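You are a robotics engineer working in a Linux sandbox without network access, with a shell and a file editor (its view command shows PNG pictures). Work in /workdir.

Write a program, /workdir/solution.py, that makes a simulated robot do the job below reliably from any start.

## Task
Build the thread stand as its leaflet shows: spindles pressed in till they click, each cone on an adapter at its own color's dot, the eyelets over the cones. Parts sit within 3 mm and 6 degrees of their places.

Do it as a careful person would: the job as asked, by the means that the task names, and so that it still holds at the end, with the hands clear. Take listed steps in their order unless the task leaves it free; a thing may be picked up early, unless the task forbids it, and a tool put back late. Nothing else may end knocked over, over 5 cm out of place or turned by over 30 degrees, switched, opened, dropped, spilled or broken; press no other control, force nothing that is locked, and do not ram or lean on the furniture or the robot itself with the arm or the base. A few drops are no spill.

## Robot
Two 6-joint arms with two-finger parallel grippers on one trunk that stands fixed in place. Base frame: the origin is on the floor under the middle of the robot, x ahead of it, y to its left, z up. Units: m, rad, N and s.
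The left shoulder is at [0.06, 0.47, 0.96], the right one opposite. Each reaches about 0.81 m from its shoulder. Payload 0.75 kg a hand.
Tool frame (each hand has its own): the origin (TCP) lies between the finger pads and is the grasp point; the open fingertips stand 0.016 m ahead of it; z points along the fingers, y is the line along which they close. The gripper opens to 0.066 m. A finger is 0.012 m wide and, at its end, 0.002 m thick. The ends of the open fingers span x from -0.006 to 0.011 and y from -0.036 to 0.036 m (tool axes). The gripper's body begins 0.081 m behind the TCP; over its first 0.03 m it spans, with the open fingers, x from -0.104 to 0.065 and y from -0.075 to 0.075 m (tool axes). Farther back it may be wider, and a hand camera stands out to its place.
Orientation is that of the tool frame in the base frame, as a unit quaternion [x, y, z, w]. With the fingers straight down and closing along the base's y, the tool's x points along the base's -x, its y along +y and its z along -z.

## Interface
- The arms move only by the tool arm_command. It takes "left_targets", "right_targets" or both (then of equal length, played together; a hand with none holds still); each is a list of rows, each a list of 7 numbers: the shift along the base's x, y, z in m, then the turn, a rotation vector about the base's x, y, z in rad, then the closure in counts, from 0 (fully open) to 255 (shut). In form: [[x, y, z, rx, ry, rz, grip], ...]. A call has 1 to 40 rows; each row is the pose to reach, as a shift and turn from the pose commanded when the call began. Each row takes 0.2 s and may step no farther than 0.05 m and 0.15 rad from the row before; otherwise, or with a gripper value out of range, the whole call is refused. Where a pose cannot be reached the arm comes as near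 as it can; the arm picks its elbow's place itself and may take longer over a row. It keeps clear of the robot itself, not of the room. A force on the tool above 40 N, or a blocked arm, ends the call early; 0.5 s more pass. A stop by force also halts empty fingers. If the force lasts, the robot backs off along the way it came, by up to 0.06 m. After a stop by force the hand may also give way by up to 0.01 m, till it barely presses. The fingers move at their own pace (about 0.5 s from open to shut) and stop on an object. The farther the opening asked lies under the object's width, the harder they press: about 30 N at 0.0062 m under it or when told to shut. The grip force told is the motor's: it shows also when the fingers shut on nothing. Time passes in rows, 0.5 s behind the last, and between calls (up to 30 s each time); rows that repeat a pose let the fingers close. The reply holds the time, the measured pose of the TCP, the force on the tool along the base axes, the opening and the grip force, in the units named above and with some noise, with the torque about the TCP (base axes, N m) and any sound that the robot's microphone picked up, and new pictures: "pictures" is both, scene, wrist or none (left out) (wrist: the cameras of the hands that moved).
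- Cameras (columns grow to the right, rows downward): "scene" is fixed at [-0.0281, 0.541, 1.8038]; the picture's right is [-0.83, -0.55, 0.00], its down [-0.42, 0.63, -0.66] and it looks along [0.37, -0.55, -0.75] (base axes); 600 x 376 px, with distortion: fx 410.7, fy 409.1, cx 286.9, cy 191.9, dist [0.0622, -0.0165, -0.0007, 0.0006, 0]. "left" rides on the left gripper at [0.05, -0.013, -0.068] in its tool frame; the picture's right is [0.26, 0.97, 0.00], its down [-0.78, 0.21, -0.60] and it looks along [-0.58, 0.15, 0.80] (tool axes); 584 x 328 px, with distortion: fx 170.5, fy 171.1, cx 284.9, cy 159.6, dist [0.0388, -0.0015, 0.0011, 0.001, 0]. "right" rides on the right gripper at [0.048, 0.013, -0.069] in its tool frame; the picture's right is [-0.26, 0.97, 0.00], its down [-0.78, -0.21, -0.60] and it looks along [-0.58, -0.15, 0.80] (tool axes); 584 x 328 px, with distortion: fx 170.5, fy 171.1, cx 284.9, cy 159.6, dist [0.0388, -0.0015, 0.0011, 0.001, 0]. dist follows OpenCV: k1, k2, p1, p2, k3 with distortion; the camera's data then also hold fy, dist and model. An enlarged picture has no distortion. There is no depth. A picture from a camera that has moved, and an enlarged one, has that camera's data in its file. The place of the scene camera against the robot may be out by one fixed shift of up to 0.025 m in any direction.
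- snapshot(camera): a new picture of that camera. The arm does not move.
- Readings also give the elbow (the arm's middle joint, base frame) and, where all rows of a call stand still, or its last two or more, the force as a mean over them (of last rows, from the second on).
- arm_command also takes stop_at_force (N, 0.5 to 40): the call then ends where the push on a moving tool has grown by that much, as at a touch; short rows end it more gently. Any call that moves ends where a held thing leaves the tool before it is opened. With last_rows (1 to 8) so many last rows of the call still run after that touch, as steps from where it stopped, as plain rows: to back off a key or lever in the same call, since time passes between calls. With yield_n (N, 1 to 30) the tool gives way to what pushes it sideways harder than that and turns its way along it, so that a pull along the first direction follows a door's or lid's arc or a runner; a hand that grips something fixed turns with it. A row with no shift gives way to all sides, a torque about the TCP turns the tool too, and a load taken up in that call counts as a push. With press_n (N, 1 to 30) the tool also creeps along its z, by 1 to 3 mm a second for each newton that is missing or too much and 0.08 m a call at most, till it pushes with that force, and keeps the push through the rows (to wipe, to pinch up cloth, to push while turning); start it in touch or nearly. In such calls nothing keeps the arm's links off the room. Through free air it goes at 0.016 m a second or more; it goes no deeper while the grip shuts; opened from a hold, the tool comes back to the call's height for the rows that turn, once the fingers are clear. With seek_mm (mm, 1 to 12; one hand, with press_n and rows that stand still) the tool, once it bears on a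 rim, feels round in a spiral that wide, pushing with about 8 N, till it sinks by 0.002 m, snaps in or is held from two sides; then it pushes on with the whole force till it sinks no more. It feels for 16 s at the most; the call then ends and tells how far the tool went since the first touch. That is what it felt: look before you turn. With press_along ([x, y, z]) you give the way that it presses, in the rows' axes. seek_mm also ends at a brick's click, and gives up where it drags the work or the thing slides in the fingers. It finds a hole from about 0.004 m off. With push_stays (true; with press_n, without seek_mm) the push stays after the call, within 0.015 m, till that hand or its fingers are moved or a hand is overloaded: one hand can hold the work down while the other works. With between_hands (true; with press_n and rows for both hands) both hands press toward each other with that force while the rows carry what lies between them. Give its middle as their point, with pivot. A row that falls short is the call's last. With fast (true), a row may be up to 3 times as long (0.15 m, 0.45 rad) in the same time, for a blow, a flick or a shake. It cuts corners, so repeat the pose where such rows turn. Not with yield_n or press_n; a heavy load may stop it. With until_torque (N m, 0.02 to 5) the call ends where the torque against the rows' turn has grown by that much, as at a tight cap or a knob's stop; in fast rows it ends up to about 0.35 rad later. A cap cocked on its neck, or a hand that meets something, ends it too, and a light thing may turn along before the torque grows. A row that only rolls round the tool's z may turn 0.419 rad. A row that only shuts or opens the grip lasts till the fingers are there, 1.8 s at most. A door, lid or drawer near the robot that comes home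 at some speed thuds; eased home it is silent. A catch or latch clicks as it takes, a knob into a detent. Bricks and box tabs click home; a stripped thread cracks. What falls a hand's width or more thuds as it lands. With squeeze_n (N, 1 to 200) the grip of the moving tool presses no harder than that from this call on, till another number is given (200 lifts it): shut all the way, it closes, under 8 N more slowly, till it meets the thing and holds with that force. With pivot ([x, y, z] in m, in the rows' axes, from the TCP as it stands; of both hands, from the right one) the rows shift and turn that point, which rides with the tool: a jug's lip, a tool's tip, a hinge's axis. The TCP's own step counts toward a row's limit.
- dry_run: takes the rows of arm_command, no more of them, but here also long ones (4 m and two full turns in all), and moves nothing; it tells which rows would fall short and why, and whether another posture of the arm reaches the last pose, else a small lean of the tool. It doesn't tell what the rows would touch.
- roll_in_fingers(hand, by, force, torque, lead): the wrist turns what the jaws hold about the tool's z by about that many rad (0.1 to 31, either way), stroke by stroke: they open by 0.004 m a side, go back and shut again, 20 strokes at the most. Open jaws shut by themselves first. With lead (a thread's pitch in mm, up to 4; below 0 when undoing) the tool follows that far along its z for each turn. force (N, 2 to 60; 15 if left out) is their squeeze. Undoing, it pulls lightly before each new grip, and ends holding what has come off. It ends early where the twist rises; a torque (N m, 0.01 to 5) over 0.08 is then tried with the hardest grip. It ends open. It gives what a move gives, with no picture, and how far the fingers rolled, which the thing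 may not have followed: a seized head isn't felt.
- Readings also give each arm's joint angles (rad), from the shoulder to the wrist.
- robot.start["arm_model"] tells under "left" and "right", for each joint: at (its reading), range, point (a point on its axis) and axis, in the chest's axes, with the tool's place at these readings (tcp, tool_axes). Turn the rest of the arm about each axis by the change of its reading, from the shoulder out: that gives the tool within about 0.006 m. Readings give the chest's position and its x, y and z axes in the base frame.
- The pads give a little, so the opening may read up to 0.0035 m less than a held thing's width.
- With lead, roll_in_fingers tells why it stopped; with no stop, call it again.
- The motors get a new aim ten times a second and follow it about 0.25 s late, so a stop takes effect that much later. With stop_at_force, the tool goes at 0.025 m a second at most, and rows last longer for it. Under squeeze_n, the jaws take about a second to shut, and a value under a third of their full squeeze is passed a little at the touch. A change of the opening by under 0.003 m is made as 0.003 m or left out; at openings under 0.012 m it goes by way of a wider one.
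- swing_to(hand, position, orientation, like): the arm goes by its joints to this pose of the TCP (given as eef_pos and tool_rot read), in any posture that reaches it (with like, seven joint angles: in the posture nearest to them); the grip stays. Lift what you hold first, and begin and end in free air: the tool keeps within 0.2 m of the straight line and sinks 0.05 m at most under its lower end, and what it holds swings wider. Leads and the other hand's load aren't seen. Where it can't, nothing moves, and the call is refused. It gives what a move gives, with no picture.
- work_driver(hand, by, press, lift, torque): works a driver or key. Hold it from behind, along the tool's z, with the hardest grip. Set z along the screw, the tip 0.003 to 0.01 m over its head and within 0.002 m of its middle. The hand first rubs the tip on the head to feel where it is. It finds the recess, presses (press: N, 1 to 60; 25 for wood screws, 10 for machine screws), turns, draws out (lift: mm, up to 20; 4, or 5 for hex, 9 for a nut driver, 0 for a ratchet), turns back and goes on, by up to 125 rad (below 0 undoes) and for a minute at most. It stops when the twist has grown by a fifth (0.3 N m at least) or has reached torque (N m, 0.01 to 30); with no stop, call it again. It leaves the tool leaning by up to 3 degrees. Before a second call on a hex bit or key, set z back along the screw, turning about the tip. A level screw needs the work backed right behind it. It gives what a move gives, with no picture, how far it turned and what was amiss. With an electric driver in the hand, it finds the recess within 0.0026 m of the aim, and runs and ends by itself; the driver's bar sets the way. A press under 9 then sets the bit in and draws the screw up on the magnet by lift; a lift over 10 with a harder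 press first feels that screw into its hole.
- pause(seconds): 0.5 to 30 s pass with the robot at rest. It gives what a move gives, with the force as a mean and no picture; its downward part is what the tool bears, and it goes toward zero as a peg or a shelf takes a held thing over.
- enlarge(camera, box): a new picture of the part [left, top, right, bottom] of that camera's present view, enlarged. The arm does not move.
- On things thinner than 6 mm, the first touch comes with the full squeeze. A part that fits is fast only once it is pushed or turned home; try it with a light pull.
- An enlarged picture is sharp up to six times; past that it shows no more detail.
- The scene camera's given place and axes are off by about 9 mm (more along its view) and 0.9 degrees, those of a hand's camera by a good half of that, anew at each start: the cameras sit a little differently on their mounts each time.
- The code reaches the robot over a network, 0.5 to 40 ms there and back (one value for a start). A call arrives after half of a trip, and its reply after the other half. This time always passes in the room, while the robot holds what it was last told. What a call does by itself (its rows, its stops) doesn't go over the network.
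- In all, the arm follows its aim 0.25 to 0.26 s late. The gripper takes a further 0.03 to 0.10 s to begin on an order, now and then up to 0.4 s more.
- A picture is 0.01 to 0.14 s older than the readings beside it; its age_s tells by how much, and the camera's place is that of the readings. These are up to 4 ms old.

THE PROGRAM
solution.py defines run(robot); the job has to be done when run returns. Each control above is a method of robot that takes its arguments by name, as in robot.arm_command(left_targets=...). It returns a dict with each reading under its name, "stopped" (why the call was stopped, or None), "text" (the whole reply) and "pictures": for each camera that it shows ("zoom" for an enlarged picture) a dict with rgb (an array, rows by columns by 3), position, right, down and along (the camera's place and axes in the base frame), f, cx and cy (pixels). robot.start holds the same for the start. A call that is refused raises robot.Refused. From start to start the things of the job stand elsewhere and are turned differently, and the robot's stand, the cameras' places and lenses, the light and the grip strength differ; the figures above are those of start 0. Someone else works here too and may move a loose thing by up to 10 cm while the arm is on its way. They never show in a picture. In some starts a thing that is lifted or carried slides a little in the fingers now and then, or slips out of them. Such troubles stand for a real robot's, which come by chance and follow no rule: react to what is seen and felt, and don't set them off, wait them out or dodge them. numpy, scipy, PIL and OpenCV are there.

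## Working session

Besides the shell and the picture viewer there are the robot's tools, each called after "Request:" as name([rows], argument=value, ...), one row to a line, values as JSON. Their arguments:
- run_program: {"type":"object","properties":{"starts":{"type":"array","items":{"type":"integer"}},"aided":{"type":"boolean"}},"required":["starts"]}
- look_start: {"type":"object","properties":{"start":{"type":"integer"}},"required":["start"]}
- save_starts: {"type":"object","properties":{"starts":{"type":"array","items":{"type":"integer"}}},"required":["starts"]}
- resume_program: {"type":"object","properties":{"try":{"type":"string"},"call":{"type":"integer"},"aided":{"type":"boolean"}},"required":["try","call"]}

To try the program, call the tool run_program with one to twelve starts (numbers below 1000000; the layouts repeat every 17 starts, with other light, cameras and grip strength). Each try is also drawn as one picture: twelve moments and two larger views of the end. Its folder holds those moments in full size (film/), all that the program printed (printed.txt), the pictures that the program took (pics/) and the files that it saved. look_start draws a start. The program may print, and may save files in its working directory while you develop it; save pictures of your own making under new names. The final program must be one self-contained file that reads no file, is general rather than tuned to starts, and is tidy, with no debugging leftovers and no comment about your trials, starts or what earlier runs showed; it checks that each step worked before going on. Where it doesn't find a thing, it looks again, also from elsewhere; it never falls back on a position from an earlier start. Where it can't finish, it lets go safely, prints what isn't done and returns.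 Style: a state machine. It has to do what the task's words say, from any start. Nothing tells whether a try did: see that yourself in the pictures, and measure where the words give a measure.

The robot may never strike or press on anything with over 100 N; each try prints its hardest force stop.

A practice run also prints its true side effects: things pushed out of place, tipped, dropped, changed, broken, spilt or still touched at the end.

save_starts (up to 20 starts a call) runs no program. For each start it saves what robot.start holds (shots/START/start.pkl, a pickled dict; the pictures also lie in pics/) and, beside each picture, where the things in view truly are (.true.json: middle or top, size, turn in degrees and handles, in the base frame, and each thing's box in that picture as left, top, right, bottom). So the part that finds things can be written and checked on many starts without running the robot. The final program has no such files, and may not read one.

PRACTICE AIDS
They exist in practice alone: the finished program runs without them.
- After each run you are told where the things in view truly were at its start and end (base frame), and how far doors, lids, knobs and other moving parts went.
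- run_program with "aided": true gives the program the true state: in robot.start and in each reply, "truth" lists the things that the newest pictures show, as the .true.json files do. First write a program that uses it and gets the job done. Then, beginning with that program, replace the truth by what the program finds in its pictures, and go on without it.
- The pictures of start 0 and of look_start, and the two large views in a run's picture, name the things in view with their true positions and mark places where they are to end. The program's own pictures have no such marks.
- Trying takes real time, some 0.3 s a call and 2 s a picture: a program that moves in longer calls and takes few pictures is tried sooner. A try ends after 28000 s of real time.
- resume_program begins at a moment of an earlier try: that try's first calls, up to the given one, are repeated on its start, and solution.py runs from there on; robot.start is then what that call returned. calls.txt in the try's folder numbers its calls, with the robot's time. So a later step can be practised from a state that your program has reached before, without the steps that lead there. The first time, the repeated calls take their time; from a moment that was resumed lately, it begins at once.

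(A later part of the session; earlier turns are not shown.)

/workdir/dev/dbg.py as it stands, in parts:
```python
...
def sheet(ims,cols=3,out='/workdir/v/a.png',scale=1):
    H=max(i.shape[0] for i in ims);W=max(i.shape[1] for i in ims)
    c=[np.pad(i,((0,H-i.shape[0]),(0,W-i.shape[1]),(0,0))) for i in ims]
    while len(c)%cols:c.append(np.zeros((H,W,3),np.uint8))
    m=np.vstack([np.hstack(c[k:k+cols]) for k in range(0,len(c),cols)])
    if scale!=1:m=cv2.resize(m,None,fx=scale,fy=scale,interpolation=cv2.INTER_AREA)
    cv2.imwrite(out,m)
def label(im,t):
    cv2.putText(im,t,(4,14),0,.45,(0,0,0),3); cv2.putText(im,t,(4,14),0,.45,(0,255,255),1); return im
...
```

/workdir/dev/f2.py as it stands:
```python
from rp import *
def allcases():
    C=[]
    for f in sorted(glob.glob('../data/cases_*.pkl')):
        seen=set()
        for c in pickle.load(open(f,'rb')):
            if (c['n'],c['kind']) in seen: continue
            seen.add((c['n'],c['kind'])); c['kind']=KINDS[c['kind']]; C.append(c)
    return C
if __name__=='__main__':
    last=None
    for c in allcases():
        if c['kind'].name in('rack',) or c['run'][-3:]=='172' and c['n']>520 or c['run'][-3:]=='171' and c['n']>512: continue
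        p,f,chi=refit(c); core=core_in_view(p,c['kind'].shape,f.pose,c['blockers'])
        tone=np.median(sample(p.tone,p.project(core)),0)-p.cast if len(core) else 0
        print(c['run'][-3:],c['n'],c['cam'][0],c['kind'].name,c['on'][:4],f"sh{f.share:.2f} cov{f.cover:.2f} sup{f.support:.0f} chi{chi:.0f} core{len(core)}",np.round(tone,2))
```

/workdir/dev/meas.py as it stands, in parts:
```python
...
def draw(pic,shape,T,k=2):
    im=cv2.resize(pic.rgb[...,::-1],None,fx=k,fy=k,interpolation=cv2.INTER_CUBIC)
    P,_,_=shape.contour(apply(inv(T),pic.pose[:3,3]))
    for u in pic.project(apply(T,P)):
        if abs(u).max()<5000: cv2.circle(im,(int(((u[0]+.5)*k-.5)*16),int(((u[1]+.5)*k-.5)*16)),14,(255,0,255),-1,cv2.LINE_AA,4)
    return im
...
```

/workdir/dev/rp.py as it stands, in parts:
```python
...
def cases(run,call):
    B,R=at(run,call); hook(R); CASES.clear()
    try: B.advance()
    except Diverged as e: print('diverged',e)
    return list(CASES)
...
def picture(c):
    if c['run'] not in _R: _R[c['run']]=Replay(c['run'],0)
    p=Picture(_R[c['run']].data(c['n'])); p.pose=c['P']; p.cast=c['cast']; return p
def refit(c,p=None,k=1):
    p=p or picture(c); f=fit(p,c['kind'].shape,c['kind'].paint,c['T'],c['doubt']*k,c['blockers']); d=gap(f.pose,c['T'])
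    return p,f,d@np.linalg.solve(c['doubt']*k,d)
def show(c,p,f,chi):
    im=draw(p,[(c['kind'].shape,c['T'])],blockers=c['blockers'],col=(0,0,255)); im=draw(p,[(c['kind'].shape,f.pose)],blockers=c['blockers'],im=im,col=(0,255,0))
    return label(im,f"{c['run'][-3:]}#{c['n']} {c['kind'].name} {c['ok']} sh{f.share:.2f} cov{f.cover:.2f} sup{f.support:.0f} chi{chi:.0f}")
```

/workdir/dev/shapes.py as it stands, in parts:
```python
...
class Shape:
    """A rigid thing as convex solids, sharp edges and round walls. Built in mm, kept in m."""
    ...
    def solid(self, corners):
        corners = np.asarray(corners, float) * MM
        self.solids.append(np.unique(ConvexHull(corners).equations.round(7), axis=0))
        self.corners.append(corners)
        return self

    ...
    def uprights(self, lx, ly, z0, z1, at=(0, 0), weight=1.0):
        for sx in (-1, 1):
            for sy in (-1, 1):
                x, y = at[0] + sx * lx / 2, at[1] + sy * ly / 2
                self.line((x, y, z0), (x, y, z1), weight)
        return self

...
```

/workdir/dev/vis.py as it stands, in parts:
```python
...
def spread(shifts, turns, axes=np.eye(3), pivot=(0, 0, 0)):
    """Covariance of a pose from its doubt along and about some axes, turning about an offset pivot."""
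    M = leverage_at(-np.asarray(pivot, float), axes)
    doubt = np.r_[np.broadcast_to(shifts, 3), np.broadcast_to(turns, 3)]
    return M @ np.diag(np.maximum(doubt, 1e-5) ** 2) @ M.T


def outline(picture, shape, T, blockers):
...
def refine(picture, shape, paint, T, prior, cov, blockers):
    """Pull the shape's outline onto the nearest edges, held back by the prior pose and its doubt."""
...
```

```bash
cd /workdir/dev; python f2.py | paste - - | cut -c1-200
```

```text
170 30 r base None sh0.44 cov0.91 sup132 chi6 core60 [-0.53 -0.09  0.84]	170 555 l spindle None sh0.93 cov0.90 sup178 chi35 core69 [-0.63 -0.03  1.02]
170 561 l spindle None sh0.92 cov0.91 sup178 chi37 core69 [-0.63 -0.03  1.02]	170 590 l spindle None sh0.92 cov0.91 sup181 chi28 core70 [-0.63 -0.03  1.01]
170 809 s red cone Thin sh0.24 cov0.00 sup8 chi0 core8 [-0.71 -0.   -0.37]	170 902 r mast None sh0.13 cov0.84 sup14 chi0 core49 [-0.61  0.05  0.35]
170 995 r mast Thin sh0.77 cov0.05 sup85 chi0 core25 [-0.48 -0.13  0.41]	170 1010 r mast Thin sh0.78 cov0.09 sup87 chi2 core24 [-0.47 -0.13  0.44]
170 1047 r mast Thin sh0.85 cov0.04 sup93 chi8 core25 [-0.48 -0.13  0.45]	170 1084 r mast Thin sh0.79 cov0.05 sup87 chi1 core23 [-0.48 -0.13  0.46]
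170 1121 r mast Thin sh0.75 cov0.09 sup82 chi1 core23 [-0.49 -0.13  0.43]	170 1158 r mast Thin sh0.79 cov0.04 sup84 chi1 core25 [-0.48 -0.13  0.45]
170 1195 r mast Thin sh0.77 cov0.04 sup84 chi1 core25 [-0.48 -0.13  0.41]	170 1232 r mast Thin sh0.77 cov0.09 sup83 chi1 core21 [-0.48 -0.13  0.44]
170 1269 r mast Thin sh0.77 cov0.08 sup83 chi1 core26 [-0.48 -0.14  0.42]	171 97 r spindle None sh0.55 cov0.22 sup18 chi0 core49 [-0.4  -0.05  0.12]
171 504 r mast Arm sh0.72 cov0.11 sup83 chi0 core72 [-0.38 -0.14  0.81]	171 508 r mast Arm sh0.59 cov0.22 sup66 chi1 core72 [-0.43 -0.12  0.79]
171 510 r mast Arm sh0.77 cov0.13 sup84 chi3 core50 [-0.35 -0.16  0.61]	172 328 r adapter None sh0.03 cov0.00 sup2 chi0 core72 [ 0.1  -0.02  0.  ]
172 479 r mast Arm sh0.80 cov0.09 sup86 chi0 core72 [-0.47 -0.12  0.81]	172 480 r mast Arm sh0.78 cov0.07 sup67 chi0 core72 [-0.43 -0.14  0.61]
172 508 r mast Arm sh0.61 cov0.06 sup84 chi2 core49 [-0.47 -0.11  0.85]	172 511 s mast Arm sh0.20 cov0.74 sup36 chi18 core72 [-0.65 -0.    0.97]
172 514 r mast Arm sh0.65 cov0.02 sup89 chi3 core64 [-0.44 -0.12  1.06]	172 516 r mast Arm sh0.65 cov0.02 sup92 chi1 core64 [-0.44 -0.12  1.06]
172 518 r mast Arm sh0.65 cov0.02 sup89 chi1 core70 [-0.44 -0.12  1.04]	172 520 r mast Arm sh0.68 cov0.03 sup92 chi2 core61 [-0.45 -0.12  1.02]
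173 83 r spindle None sh0.46 cov0.30 sup20 chi0 core58 [-0.43 -0.04  0.22]	173 283 r adapter None sh0.09 cov0.00 sup7 chi0 core72 [ 0.15 -0.05  0.08]
173 504 r mast Arm sh0.75 cov0.14 sup81 chi0 core56 [-0.4  -0.13  0.63]	173 508 r mast Arm sh0.78 cov0.12 sup85 chi0 core56 [-0.4  -0.13  0.6 ]
173 524 r mast Arm sh0.78 cov0.12 sup85 chi0 core56 [-0.4  -0.13  0.61]	173 528 r mast Arm sh0.79 cov0.10 sup85 chi0 core56 [-0.38 -0.14  0.62]
173 532 r mast Arm sh0.74 cov0.13 sup80 chi0 core56 [-0.39 -0.13  0.62]	173 534 r mast Arm sh0.78 cov0.11 sup85 chi0 core56 [-0.39 -0.14  0.62]
173 538 r mast Arm sh0.75 cov0.14 sup82 chi0 core56 [-0.37 -0.14  0.6 ]	173 540 r mast Arm sh0.37 cov0.55 sup25 chi11 core72 [-0.56 -0.04  0.8 ]
173 553 r mast Thin sh0.44 cov0.09 sup14 chi6 core45 [-0.4  -0.12  0.59]	173 554 s mast Thin sh0.07 cov0.58 sup9 chi0 core41 [-0.59 -0.01  0.86]
173 556 r mast Thin sh0.18 cov0.43 sup24 chi1 core37 [-0.61 -0.02  0.97]	173 558 s mast Thin sh0.11 cov0.56 sup16 chi0 core45 [-0.6  -0.01  0.79]
173 604 r mast None sh0.12 cov0.57 sup12 chi3 core51 [-0.57 -0.05  0.5 ]	173 606 r mast None sh0.28 cov0.63 sup34 chi2 core54 [-0.54 -0.04  0.42]
173 675 r mast Arm sh0.76 cov0.06 sup73 chi0 core56 [-0.33 -0.12  0.42]	173 676 r mast Arm sh0.79 cov0.11 sup62 chi0 core56 [-0.33 -0.16  0.27]
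173 678 s mast Arm sh0.20 cov0.62 sup33 chi4 core61 [-0.69 -0.01  1.04]	173 679 r mast Arm sh0.23 cov0.42 sup20 chi1 core63 [-0.62 -0.03  0.78]
173 682 r mast Arm sh0.30 cov0.48 sup38 chi6 core68 [-0.61 -0.04  0.57]	173 684 r mast Arm sh0.65 cov0.03 sup67 chi11 core72 [-0.4  -0.12  0.78]
173 686 r mast Arm sh0.64 cov0.06 sup72 chi5 core72 [-0.4  -0.11  0.78]	173 691 r mast Arm sh0.34 cov0.42 sup20 chi0 core44 [-0.55 -0.05  0.59]
173 693 r mast Arm sh0.09 cov0.80 sup7 chi10 core36 [-0.72 -0.01  0.98]	173 695 r mast Arm sh0.13 cov0.83 sup9 chi7 core37 [-0.72 -0.01  0.94]
173 697 r mast Arm sh0.13 cov0.80 sup10 chi4 core37 [-0.72 -0.01  0.98]	173 701 r mast Thin sh0.27 cov0.10 sup17 chi9 core46 [-0.38 -0.12  0.5 ]
173 702 s mast Thin sh0.07 cov0.07 sup4 chi2 core10 [-0.06 -0.03  0.01]	173 704 r mast Thin sh0.15 cov0.45 sup21 chi5 core41 [-0.61 -0.02  0.96]
173 706 s mast Thin sh0.13 cov0.56 sup19 chi1 core46 [-0.6  -0.01  0.81]	173 869 r mast Thin sh0.79 cov0.09 sup95 chi1 core40 [-0.5  -0.13  0.52]
173 873 r mast Thin sh0.81 cov0.12 sup97 chi1 core43 [-0.5  -0.13  0.48]	173 875 r mast Thin sh0.82 cov0.10 sup99 chi1 core42 [-0.5  -0.13  0.46]
173 877 r mast Thin sh0.84 cov0.09 sup100 chi1 core41 [-0.49 -0.13  0.45]	173 885 r mast Thin sh0.82 cov0.12 sup98 chi0 core41 [-0.49 -0.13  0.46]
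173 887 r mast Thin sh0.83 cov0.07 sup100 chi0 core41 [-0.5  -0.13  0.45]	173 893 r mast Thin sh0.84 cov0.11 sup99 chi0 core42 [-0.5  -0.13  0.46]
173 905 r mast Thin sh0.84 cov0.10 sup97 chi0 core41 [-0.52 -0.13  0.47]	173 907 r mast Thin sh0.83 cov0.08 sup96 chi0 core38 [-0.5  -0.14  0.46]
173 910 r mast Thin sh0.58 cov0.07 sup63 chi6 core27 [-0.5  -0.13  0.53]	177 41 r spindle Arm sh0.30 cov0.73 sup26 chi7 core52 [-0.56 -0.01  0.93]
177 345 s spindle Arm sh0.26 cov0.47 sup2 chi1 core7 [-0.62 -0.02  0.12]	177 534 r spindle Arm sh0.87 cov0.10 sup91 chi0 core71 [-0.38 -0.09  0.3 ]
177 549 r spindle Arm sh0.78 cov0.09 sup80 chi1 core71 [-0.38 -0.08  0.35]	177 571 r spindle Arm sh0.84 cov0.08 sup84 chi0 core71 [-0.38 -0.09  0.34]
177 593 r spindle Arm sh0.81 cov0.10 sup82 chi0 core71 [-0.38 -0.08  0.36]	177 615 r spindle Arm sh0.81 cov0.11 sup81 chi1 core71 [-0.39 -0.08  0.33]
178 32 l spindle None sh0.34 cov0.98 sup10 chi0 core56 [-0.72 -0.01  0.76]	178 93 r spindle Arm sh0.74 cov0.12 sup78 chi0 core56 [-0.42 -0.08  0.12]
178 107 r spindle Arm sh0.75 cov0.13 sup76 chi0 core58 [-0.43 -0.08  0.09]	178 221 r spindle Arm sh0.68 cov0.10 sup71 chi1 core53 [-0.4  -0.08  0.25]
178 584 r spindle None sh0.90 cov0.95 sup102 chi33 core71 [-0.65  0.02  0.93]	178 967 r mast Thin sh0.84 cov0.11 sup66 chi0 core38 [-0.46 -0.13  0.35]
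178 970 r mast Thin sh0.74 cov0.03 sup54 chi0 core19 [-0.44 -0.13  0.4 ]	178 972 r mast Thin sh0.70 cov0.03 sup51 chi1 core19 [-0.44 -0.13  0.4 ]
178 974 r mast Thin sh0.65 cov0.08 sup45 chi0 core17 [-0.44 -0.12  0.4 ]	178 978 r bar Thin sh0.73 cov0.86 sup232 chi25 core66 [-0.73  0.02  0.58]
178 979 s mast Thin sh0.23 cov0.68 sup19 chi7 core17 [-0.64  0.03  0.54]	178 979 s bar Thin sh0.64 cov0.88 sup209 chi29 core65 [-0.81  0.03  0.57]
178 1007 r bar Thin sh0.33 cov0.83 sup102 chi5 core66 [-0.72  0.02  0.54]	178 1034 r bar Thin sh0.74 cov0.89 sup224 chi26 core65 [-0.73  0.02  0.52]
178 1069 r mast Thin sh0.81 cov0.07 sup44 chi3 core20 [-0.44 -0.13  0.4 ]	178 1073 r mast Thin sh0.16 cov0.25 sup10 chi1 core19 [-0.45 -0.1   0.47]
178 1107 r mast Thin sh0.75 cov0.13 sup56 chi1 core20 [-0.45 -0.12  0.39]	181 121 l bar None sh0.40 cov0.63 sup17 chi0 core69 [-0.57  0.01  0.39]
181 121 l yellow cone None sh0.53 cov0.80 sup4 chi0 core34 [ 0.49 -0.91  0.95]	181 121 l base None sh0.37 cov0.78 sup26 chi0 core41 [-0.45 -0.11  0.69]
181 121 l spindle Thin sh0.52 cov0.25 sup20 chi4 core53 [-0.46 -0.11  0.89]	181 509 r mast Thin sh0.74 cov0.10 sup53 chi2 core33 [-0.41 -0.15  0.05]
181 511 r mast Thin sh0.75 cov0.06 sup50 chi1 core34 [-0.41 -0.14  0.37]	181 513 r mast Thin sh0.74 cov0.07 sup48 chi1 core34 [-0.41 -0.15  0.38]
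181 515 r mast Thin sh0.76 cov0.08 sup46 chi1 core35 [-0.4  -0.14  0.38]	181 517 r mast Thin sh0.89 cov0.07 sup53 chi1 core32 [-0.41 -0.14  0.34]
181 520 r mast Thin sh0.87 cov0.10 sup43 chi0 core31 [-0.44 -0.12  0.32]	181 524 r base None sh1.00 cov0.71 sup8 chi0 core11 [-0.38 -0.11  0.79]
183 317 r base None sh0.90 cov0.01 sup78 chi1 core14 [-0.27 -0.13  0.62]	183 321 r base None sh0.89 cov0.10 sup89 chi1 core13 [-0.27 -0.12  0.51]
183 349 r spindle None sh0.69 cov0.14 sup50 chi0 core71 [-0.35 -0.05 -0.04]	183 362 r base None sh0.95 cov0.07 sup180 chi0 core42 [-0.27 -0.13  0.92]
183 394 r spindle None sh0.71 cov0.13 sup44 chi0 core71 [-0.32 -0.06  0.01]	183 407 r spindle Arm sh0.79 cov0.09 sup103 chi0 core57 [-0.27 -0.1   0.57]
183 411 r base None sh0.95 cov0.01 sup72 chi0 core21 [-0.18 -0.15  0.77]	183 413 r base None sh0.97 cov0.01 sup68 chi0 core21 [-0.18 -0.15  0.78]
183 415 r base None sh0.97 cov0.01 sup67 chi0 core21 [-0.18 -0.14  0.76]	183 417 r base None sh0.97 cov0.01 sup64 chi0 core20 [-0.18 -0.14  0.77]
183 424 r base None sh0.96 cov0.01 sup72 chi0 core22 [-0.21 -0.14  0.86]	183 464 r mast None sh0.27 cov0.39 sup39 chi0 core48 [-0.11 -0.02  0.08]
183 506 r base None sh0.93 cov0.08 sup115 chi0 core38 [-0.26 -0.13  0.65]	183 537 r base None sh0.74 cov0.14 sup112 chi19 core41 [-0.28 -0.14  0.8 ]
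183 543 r base None sh0.70 cov0.16 sup100 chi5 core40 [-0.27 -0.14  0.8 ]	183 564 r base None sh0.74 cov0.12 sup98 chi0 core33 [-0.29 -0.14  0.85]
183 566 r base None sh0.82 cov0.11 sup110 chi0 core32 [-0.28 -0.14  0.91]	183 568 r base None sh0.68 cov0.12 sup89 chi1 core32 [-0.28 -0.14  0.89]
183 572 r base None sh0.69 cov0.13 sup91 chi0 core33 [-0.28 -0.15  0.88]	183 579 r base None sh0.75 cov0.11 sup125 chi0 core31 [-0.27 -0.14  0.92]
183 583 r bar None sh0.65 cov0.18 sup57 chi0 core65 [-0.41 -0.02 -0.06]	183 679 r base None sh0.74 cov0.14 sup80 chi0 core35 [-0.3  -0.13  0.75]
183 681 r base None sh0.59 cov0.20 sup68 chi8 core38 [-0.31 -0.14  0.86]	183 688 r base None sh0.79 cov0.05 sup74 chi1 core27 [-0.22 -0.15  0.68]
183 692 r base None sh0.88 cov0.04 sup90 chi0 core28 [-0.23 -0.15  0.77]	183 725 r blue cone Thin sh0.17 cov0.49 sup13 chi1 core56 [-1.21  0.12 -0.19]
183 725 r mast None sh0.13 cov0.68 sup19 chi0 core49 [-0.5  -0.01 -0.11]	183 756 r mast Thin sh0.63 cov0.19 sup69 chi0 core48 [-0.39 -0.14  0.33]
183 783 r mast Thin sh0.71 cov0.11 sup75 chi0 core49 [-0.4  -0.13  0.35]	183 810 r mast Thin sh0.63 cov0.15 sup70 chi0 core49 [-0.41 -0.14  0.32]
185 129 l spindle None sh0.42 cov0.56 sup60 chi2 core71 [-0.61 -0.02  0.62]	185 338 s adapter Arm sh0.46 cov1.00 sup7 chi0 core8 [-0.76  0.02  0.42]
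185 477 l mast None sh0.42 cov0.10 sup61 chi8 core72 [ 0.04 -0.03  0.04]	185 484 l mast None sh0.32 cov0.18 sup46 chi30 core61 [ 0.13 -0.06  0.05]
185 605 r mast Thin sh0.78 cov0.12 sup118 chi2 core45 [-0.32 -0.14  0.77]	
```

```bash
cd /workdir/dev; cat > f3.py <<'E'
from f2 import *
want=[tuple(a.split('#')) for a in sys.argv[1:]]; C=allcases()
ims=[show(c,*refit(c)) for r,n,k in want for c in C if c['run'].endswith(r) and c['n']==int(n) and c['kind'].name.startswith(k)]
sheet(ims,3)
E
python f3.py 183#464#m 185#477#m 185#484#m 170#902#m 177#41#s 178#32#s 178#1007#bar 183#725#m 185#129#s 170#555#s 178#978#bar 178#1073#m
```

```text
(no output)
```

View /workdir/v/a.png

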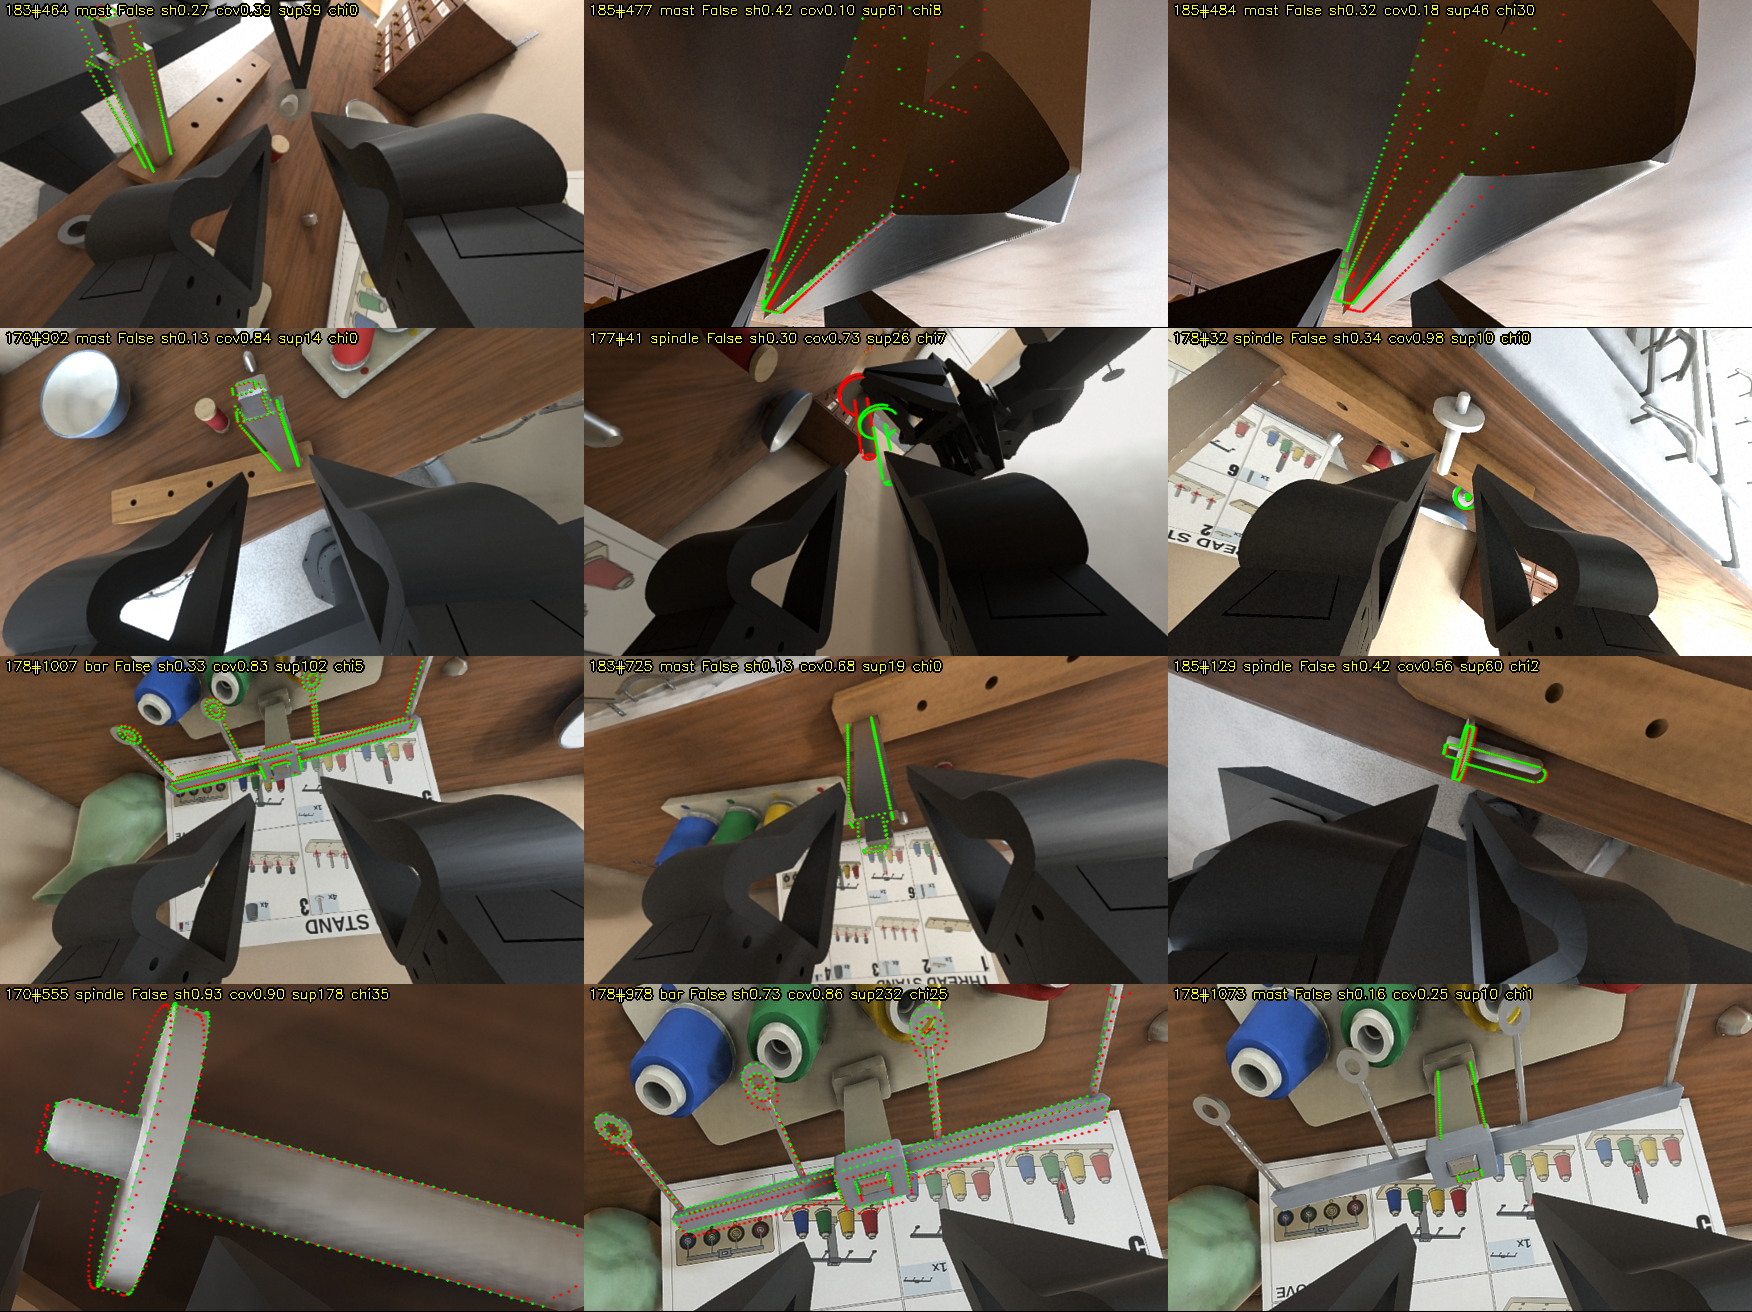

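```bash
cd /workdir/dev; cat > f4.py <<'E'
from rp import *
def mast(t=8,w=24,sh=140,tw=14,tt=8,ch=156.5,ax=5,ay=11,h=158):
    s=Shape(2.0,4.0).box(t,w,0,sh).box(tt,tw,sh,ch).solid([(sx*x/2,sy*y/2,z) for x,y,z in((tt,tw,ch),(ax,ay,h)) for sx in(-1,1) for sy in(-1,1)])
    s.uprights(t,w,2,sh).outline(t,w,sh,count=10).uprights(tt,tw,sh,ch).outline(tt,tw,ch,count=8).outline(ax,ay,h,count=8)
    return s.outline(5,21,0,count=6)
C=[]
for run,n in (('026_start171',499),('026_start171',502),('026_start170',965),('026_start172',473),('026_start183',733),('026_start181',490),('026_start181',480)):
    cs=[c for c in cases(run,n) if c['kind'].name=='mast' and c['cam']!='scene' and c['ok']]
    if cs: C.append(min(cs,key=lambda c:abs(c['n']-n)))
P=[picture(c) for c in C]; Ts=[refit(c,p)[1].pose for c,p in zip(C,P)]
par=dict(t=8,w=24,sh=140,tw=14,tt=8,ch=156.5,ax=5,ay=11,h=158)
def score(par):
    s=mast(**par); F=[refine(p,s,'steel',T,T,spread(2*MM,2*DEG),c['blockers']) for c,p,T in zip(C,P,Ts)]
    return np.mean([f.share for f in F]),F
best,F=score(par); print(best)
for step in (.5,.5,.25,.25,.1):
    for k in ('ax','ay','ch','sh','tw','tt','t'):
        for d in (step,-step):
            s,f=score(dict(par,**{k:par[k]+d}))
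            if s>best: best,F,par[k]=s,f,par[k]+d; Ts=[x.pose for x in F]
    print(best,par)
sheet([label(draw(p,[(mast(**par),f.pose)],blockers=c['blockers']),f"{c['n']} {f.share:.2f}") for c,p,f in zip(C,P,F)][:6],3)
E
python f4.py
```

```text
0.6633641268273566
0.7369838226573305 {'t': 8, 'w': 24, 'sh': 140, 'tw': 14, 'tt': 8, 'ch': 156.0, 'ax': 5.5, 'ay': 11.5, 'h': 158}
0.7369838226573305 {'t': 8, 'w': 24, 'sh': 140, 'tw': 14, 'tt': 8, 'ch': 156.0, 'ax': 5.5, 'ay': 11.5, 'h': 158}
0.7375779196467158 {'t': 8.25, 'w': 24, 'sh': 140, 'tw': 14, 'tt': 8, 'ch': 156.0, 'ax': 5.5, 'ay': 11.5, 'h': 158}
0.7375779196467158 {'t': 8.25, 'w': 24, 'sh': 140, 'tw': 14, 'tt': 8, 'ch': 156.0, 'ax': 5.5, 'ay': 11.5, 'h': 158}
0.7388021627179545 {'t': 8.15, 'w': 24, 'sh': 140, 'tw': 14, 'tt': 8, 'ch': 156.0, 'ax': 5.5, 'ay': 11.5, 'h': 158}
```

View /workdir/v/a.png

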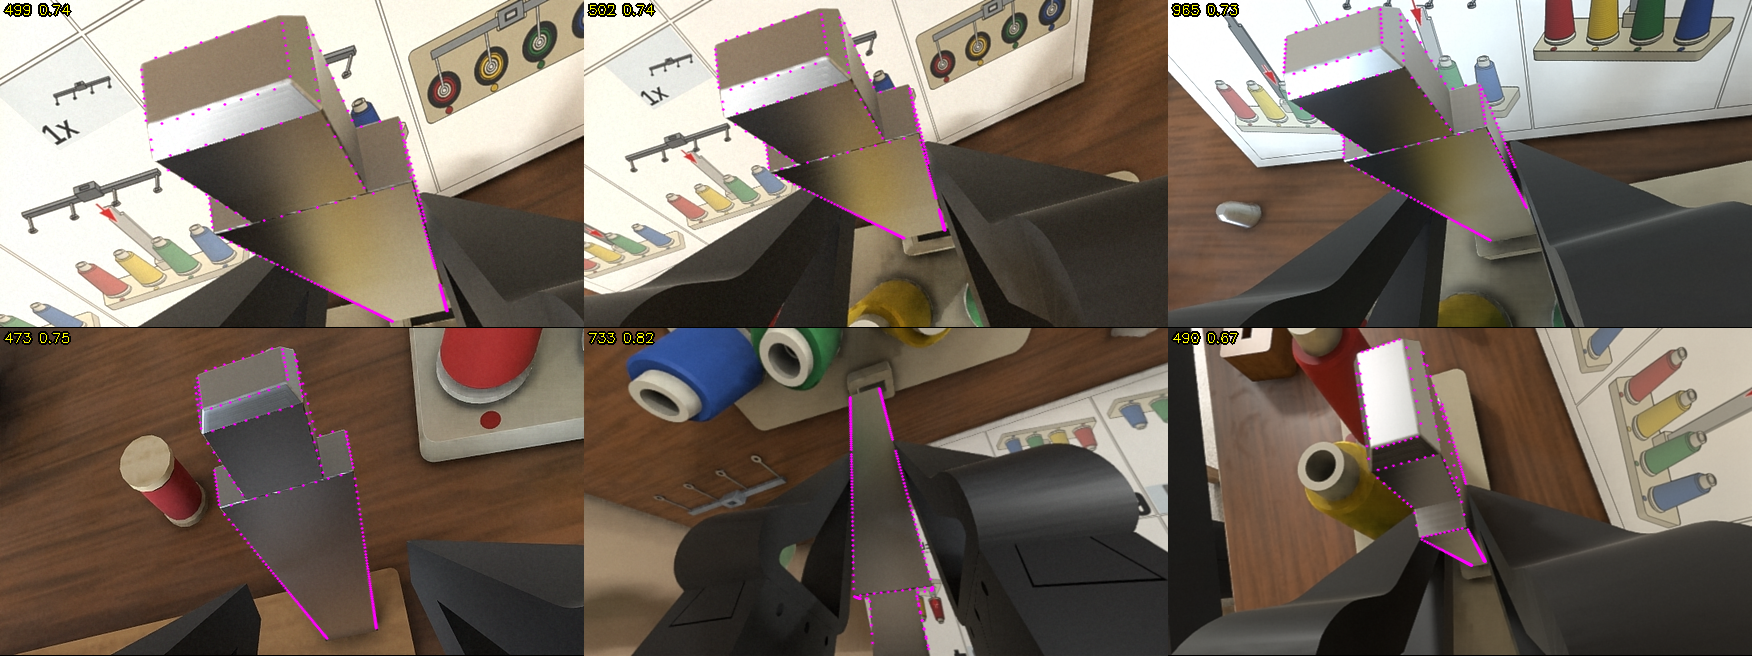

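```bash
cd /workdir/dev; python lg.py 026_start178 860 985 | cut -c1-600; grep -h "^#922\|^#921" /workdir/runs/026_start178/log.txt | cut -c1-600; python lg.py 026_start173 140 185 | cut -c1-300; python lg.py 026_start173 706 800 | cut -c1-600;  grep -h "^#757" /workdir/runs/026_start173/log.txt | cut -c1-500; python lg.py 026_start185 120 180 | cut -c1-700;  python lg.py 026_start185 470 742 | cut -c1-600; grep "vase\|new mast" /workdir/runs/026_start185/log.txt | tail -12 | cut -c1-120
```

```text
/workdir/runs/026_start178  | 865 PRESS P6:1.3 0.0/0.8 | 871 CHECK -0.4/0.3
872 PICK bar | 872 MAKE_ !! make_room: no bar is within sight and reach
872 RECOV
873 PICK bar | 873 MAKE_ !! make_room: no bar is within sight and reach
873 RECOV
873 SURVE
896 PICK bar R:h20 w32/42 l15 c3.0 t0 | 906 SET_D
912 PICK bar R:h20 w32/42 l15 c2.8 t0 xrrack | 921 LINE_ <922 stopped in row 11 (right hand): the held thing left the tool; the comm> !! line_up: the right hand was stopped on its way
922 RECOV
922 SURVE xsbar
944 PICK bar R:h20 w32/42 l15 c2.8 t0 | 954 LINE_ s35.9/4.8 34.8/4.2 20.4/2.7 18.7/1.4 20.5/0.8 xrmast 15.0/2.2 | 967 PRESS P5:0.6 xrmast 3.2/3.8 P10:1.0 xrmast 3.2/4.2 P16:3.3 xrmast 0.7/4.8 | 977 CHECK xrbar 0.0/0.0 xsmast xsbar s0.0/0.0 -7.5/0.7 !! check_seat: the bar is not home
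981 RECOV
981 SURVE xsbar xlthim xrrack xrbar xrrack xrbase xrbase xrrack
#922 r 24 rows g255  F[-2.7 -0.4 -1.2] w0.0 stopped in row 11 (right hand): the held thing left the tool; the commanded pose is now the measured one 
/workdir/runs/026_start173  | 151 PRESS P10:1.7 <154 heard: snap> P15:0.6* | 157 CHECK 0.1/0.1
158 PICK spindle | 158 MAKE_ !! make_room: no spindle is within sight and reach
158 RECOV
159 SURVE xlspoo
181 PICK spindle L:h2 w4/18 l90 c2.5 t102
/workdir/runs/026_start173 
706 RECOV
706 SURVE xsmast xldish xlspoo xlthim xrmast xrmast
728 PICK mast R:h78 w24/34 l105 c5.9 t78 | 739 SET_D
745 PICK mast R:h80 w24/34 l90 c6.3 t90 | 754 SET_D <757 stopped in row 6 (right hand): the held thing left the tool; the comma> !! set_down: the right hand was stopped
757 RECOV
758 SURVE
781 PICK mast R:h78 w24/34 l105 c5.9 t92 | 791 SET_D
797 PICK mast R:h124 w24/34 l-75 c4.4 t88 xrrack
#757 r 10 rows g255  F[1.1 0.4 1.8] w0.0 stopped in row 6 (right hand): the held thing left the tool; the commanded pose is now the measured one 
/workdir/runs/026_start185  | 123 CHECK 0.4/0.1
124 PICK spindle L:h2 w4/18 l90 c2.6 t103 xlspin | 135 HAND_ R:h31 w11/25 l0 c0.6 t58 | 150 LINE_ s26.2/3.2 26.4/3.1 15.8/2.2 15.8/1.6 14.7/0.5 5.0/0.1 | 163 PRESS P10:0.4 P15:0.8 P20:4.1 P24:8.1 <169 heard: snap> P28:5.7* | 172 CHECK 0.5/0.1
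173 PICK spindle | 173 MAKE_
173 PICK mast L:h82 w8/22 l-45 c2.1 t0
/workdir/runs/026_start185  | 470 CHECK 0.3/1.0
471 PICK mast L:h76 w8/18 l135 c2.5 t90 xlmast !! pick: the mast is not where it was
477 RECOV
479 PICK mast L:h78 w8/22 l135 c0.9 t89 xlmast !! pick: the mast is not where it was
484 RECOV
486 SURVE
508 PICK mast L:h76 w8/18 l135 c2.5 t90 | 518 HAND_ R:h98 w24/38 l30 c1.6 t56 | 534 LINE_ s42.2/3.2 41.8/4.3 37.2/2.8 35.8/1.2 37.4/1.4 29.7/1.2 36.4/1.3 31.1/1.5 36.7/0.9 32.1/3.7 37.5/1.0 38.1/1.9 37.0/1.5 30.7/1.1 36.9/2.3 35.8/1.0 36.5/1.5 30.3/1.9 36.5/2.7 37.4/1.7 36.6/1.2 29.9/1.2 37.3/1.8 36.2/0.8 27.2/0.9 | 595 PRESS P6:3.8 -0.1/1.5 | 601 CHECK -1.0/0.3 s-1.0/0.3 xrmast -1.0/0.3 s-1.0/0.3 !! check_seat: the mast is not on its seat
607 RECOV
607 SURVE
628 PICK mast | 628 MAKE_ !! make_room: no mast is within sight and reach
628 RECOV
628 SURVE xsmast xlmast
649 PICK mast | 649 MAKE_ !! make_room: no mast is within sight and reach
649 RECOV
649 SURVE xsmast
670 PICK mast | 670 MAKE_ !! make_room: no mast is within sight and reach
670 RECOV
670 SURVE xsmast xlmast xlmast
691 PICK mast R:h102 w8/22 l-45 c2.6 t91 <697 stopped in row 8 (right hand): the force on the tool passed its limit > !! pick: the right hand was stopped
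697 RECOV
697 SURVE
719 PICK mast R:h102 w8/22 l-45 c2.6 t91 <720 stopped in row 22 (right hand): the force on the tool passed its limit> !! pick: the right hand was stopped on its way
720 RECOV
720 SURVE xsleaf
742 PICK mast | 742 MAKE_ !! make_room: no mast is within sight and reach
742 RECOV | 742 FINIS
   #18 left new mast sh0.86 cov0.76 sup98 d[-0.2 -0.2  0.1 -0.1  0.3 -0. ]
   #617 left new mast sh0.87 cov0.87 sup88 d[-1.4  0.1  0.3 -0.2 -0.7 -0.7]
   #686 right new mast sh0.86 cov0.81 sup40 d[-0.3 -0.9 -0.2 -0.1 -0.4  0.1]
```

```bash
cd /workdir/dev && wc -l geo.py kin.py shapes.py vis.py belief.py arm.py kinds.py bench.py plan.py job.py harness.py && cat geo.py kin.py
```

```text
    79 geo.py
    63 kin.py
   256 shapes.py
   320 vis.py
   138 belief.py
   161 arm.py
   109 kinds.py
   286 bench.py
   354 plan.py
   436 job.py
    84 harness.py
  2286 total
import numpy as np
import cv2
from scipy.spatial.transform import Rotation

# ---------------------------------------------------------------- geometry

MM = 0.001
DEG = np.pi / 180
EX, EY, EZ = np.eye(3)


def unit(v):
    v = np.asarray(v, float)
    return v / np.maximum(np.linalg.norm(v, axis=-1, keepdims=True), 1e-12)


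def rot(vector):
    return cv2.Rodrigues(np.asarray(vector, float))[0]


def rotvec(R):
    return Rotation.from_matrix(R).as_rotvec()


def pose(R=None, p=(0, 0, 0)):
    T = np.eye(4)
    if R is not None:
        T[:3, :3] = R
    T[:3, 3] = p
    return T


def shift(x=0.0, y=0.0, z=0.0):
    return pose(None, (x, y, z))


def inv(T):
    return pose(T[:3, :3].T, -T[:3, :3].T @ T[:3, 3])


def apply(T, points):
    return np.asarray(points, float) @ T[:3, :3].T + T[:3, 3]


def moved(T, d):
    """T shifted by d[:3] and turned about its own origin by d[3:], both in the outer axes."""
    return pose(rot(d[3:]) @ T[:3, :3], T[:3, 3] + d[:3])


def gap(T, S):
    """The d for which moved(S, d) is T."""
    return np.r_[T[:3, 3] - S[:3, 3], rotvec(T[:3, :3] @ S[:3, :3].T)]


def flat(x, y, z, yaw=0.0):
    return pose(rot(EZ * yaw), (x, y, z))


def yaw_of(T):
    return np.arctan2(T[1, 0], T[0, 0])


def along(axis, p=(0, 0, 0)):
    """A pose at p whose z is the given axis."""
    z = unit(axis)
    x = unit(np.cross(EY if abs(z[1]) < 0.9 else EX, z))
    return pose(np.c_[x, np.cross(z, x), z], p)


def box_corners(low, high):
    return np.array([(x, y, z) for x in (low[0], high[0]) for y in (low[1], high[1]) for z in (low[2], high[2])])


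def angle(a, b):
    return np.arccos(np.clip(unit(a) @ unit(b), -1, 1))


def wrap(a):
    return (a + np.pi) % (2 * np.pi) - np.pi
from geo import *

# ---------------------------------------------------------------- kinematics

UPPER_ARM = np.array([0.0596, 0.0, 0.3])
FOREARM = 0.3
HAND = 0.1997
SHOULDER = {"left": np.array([0.06, 0.47, 0.96]), "right": np.array([0.06, -0.47, 0.96])}
# The joints' ranges, drawn in to keep off a straight elbow and a straight wrist.
JOINT_LOW = np.array([-1.9, -1.3, 0.55, -2.9, 0.22, -2.9])
JOINT_HIGH = np.array([1.9, 1.12, 2.6, 2.9, 2.12, 2.9])


def turn(i, j, a):
    """Rotations by the angles a that take axis i toward axis j."""
    R = np.tile(np.eye(3), np.shape(a) + (1, 1))
    R[..., i, i] = R[..., j, j] = np.cos(a)
    R[..., j, i], R[..., i, j] = np.sin(a), -np.sin(a)
    return R


def chain(side, q):
    """A point on each joint's axis, the axes and the tool's pose at the joint angles q."""
    shoulder = SHOULDER[side]
    waist = turn(0, 1, q[0])
    upper = waist @ turn(2, 0, q[1])
    fore = upper @ turn(2, 0, q[2])
    fork = fore @ turn(0, 1, q[3])
    tool = fork @ turn(2, 0, q[4]) @ turn(0, 1, q[5])
    elbow = shoulder + upper @ UPPER_ARM
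    wrist = elbow + fore[:, 2] * FOREARM
    return (np.array([shoulder, shoulder, elbow, wrist, wrist, wrist]),
            np.array([EZ, waist[:, 1], waist[:, 1], fore[:, 2], fork[:, 1], tool[:, 2]]),
            pose(tool, wrist + tool[:, 2] * HAND))


def tool_at(side, q):
    return chain(side, q)[2]


def jacobian(side, q, point):
    points, axes, _ = chain(side, q)
    return np.c_[np.cross(axes, point - points), axes].T


def joints_for(side, T):
    """Elbow-up joint angles for one tool pose or an array of them; `strain` tells whether they will do."""
    x, y, z = np.moveaxis(T[..., :3, 3] - T[..., :3, 2] * HAND - SHOULDER[side], -1, 0)
    out, upper = np.hypot(x, y), np.linalg.norm(UPPER_ARM)
    crook = np.arctan2(UPPER_ARM[0], UPPER_ARM[2])
    bend = np.arccos(np.clip((out ** 2 + z ** 2 - upper ** 2 - FOREARM ** 2) / (2 * upper * FOREARM), -1, 1))
    lift = np.arctan2(out, z) - np.arctan2(FOREARM * np.sin(bend), upper + FOREARM * np.cos(bend))
    waist = np.arctan2(y, x)
    W = turn(2, 0, -lift - bend) @ turn(0, 1, -waist) @ T[..., :3, :3]
    return np.stack([waist, lift - crook, bend + crook, np.arctan2(W[..., 1, 2], W[..., 0, 2]),
                     np.arccos(np.clip(W[..., 2, 2], -1, 1)), np.arctan2(W[..., 2, 1], -W[..., 2, 0])], -1)


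def strain(q):
    """How awkward a posture is: near zero when easy, above one near a limit, infinite beyond it."""
    room = np.minimum(q - JOINT_LOW, JOINT_HIGH - q)
    cost = (1.5 * np.maximum(1 - room / 0.35, 0) ** 2).sum(-1) + 0.1 * q[..., 3] ** 2 + 0.05 * q[..., 5] ** 2
    return np.where((room > 0).all(-1), cost, np.inf)
```

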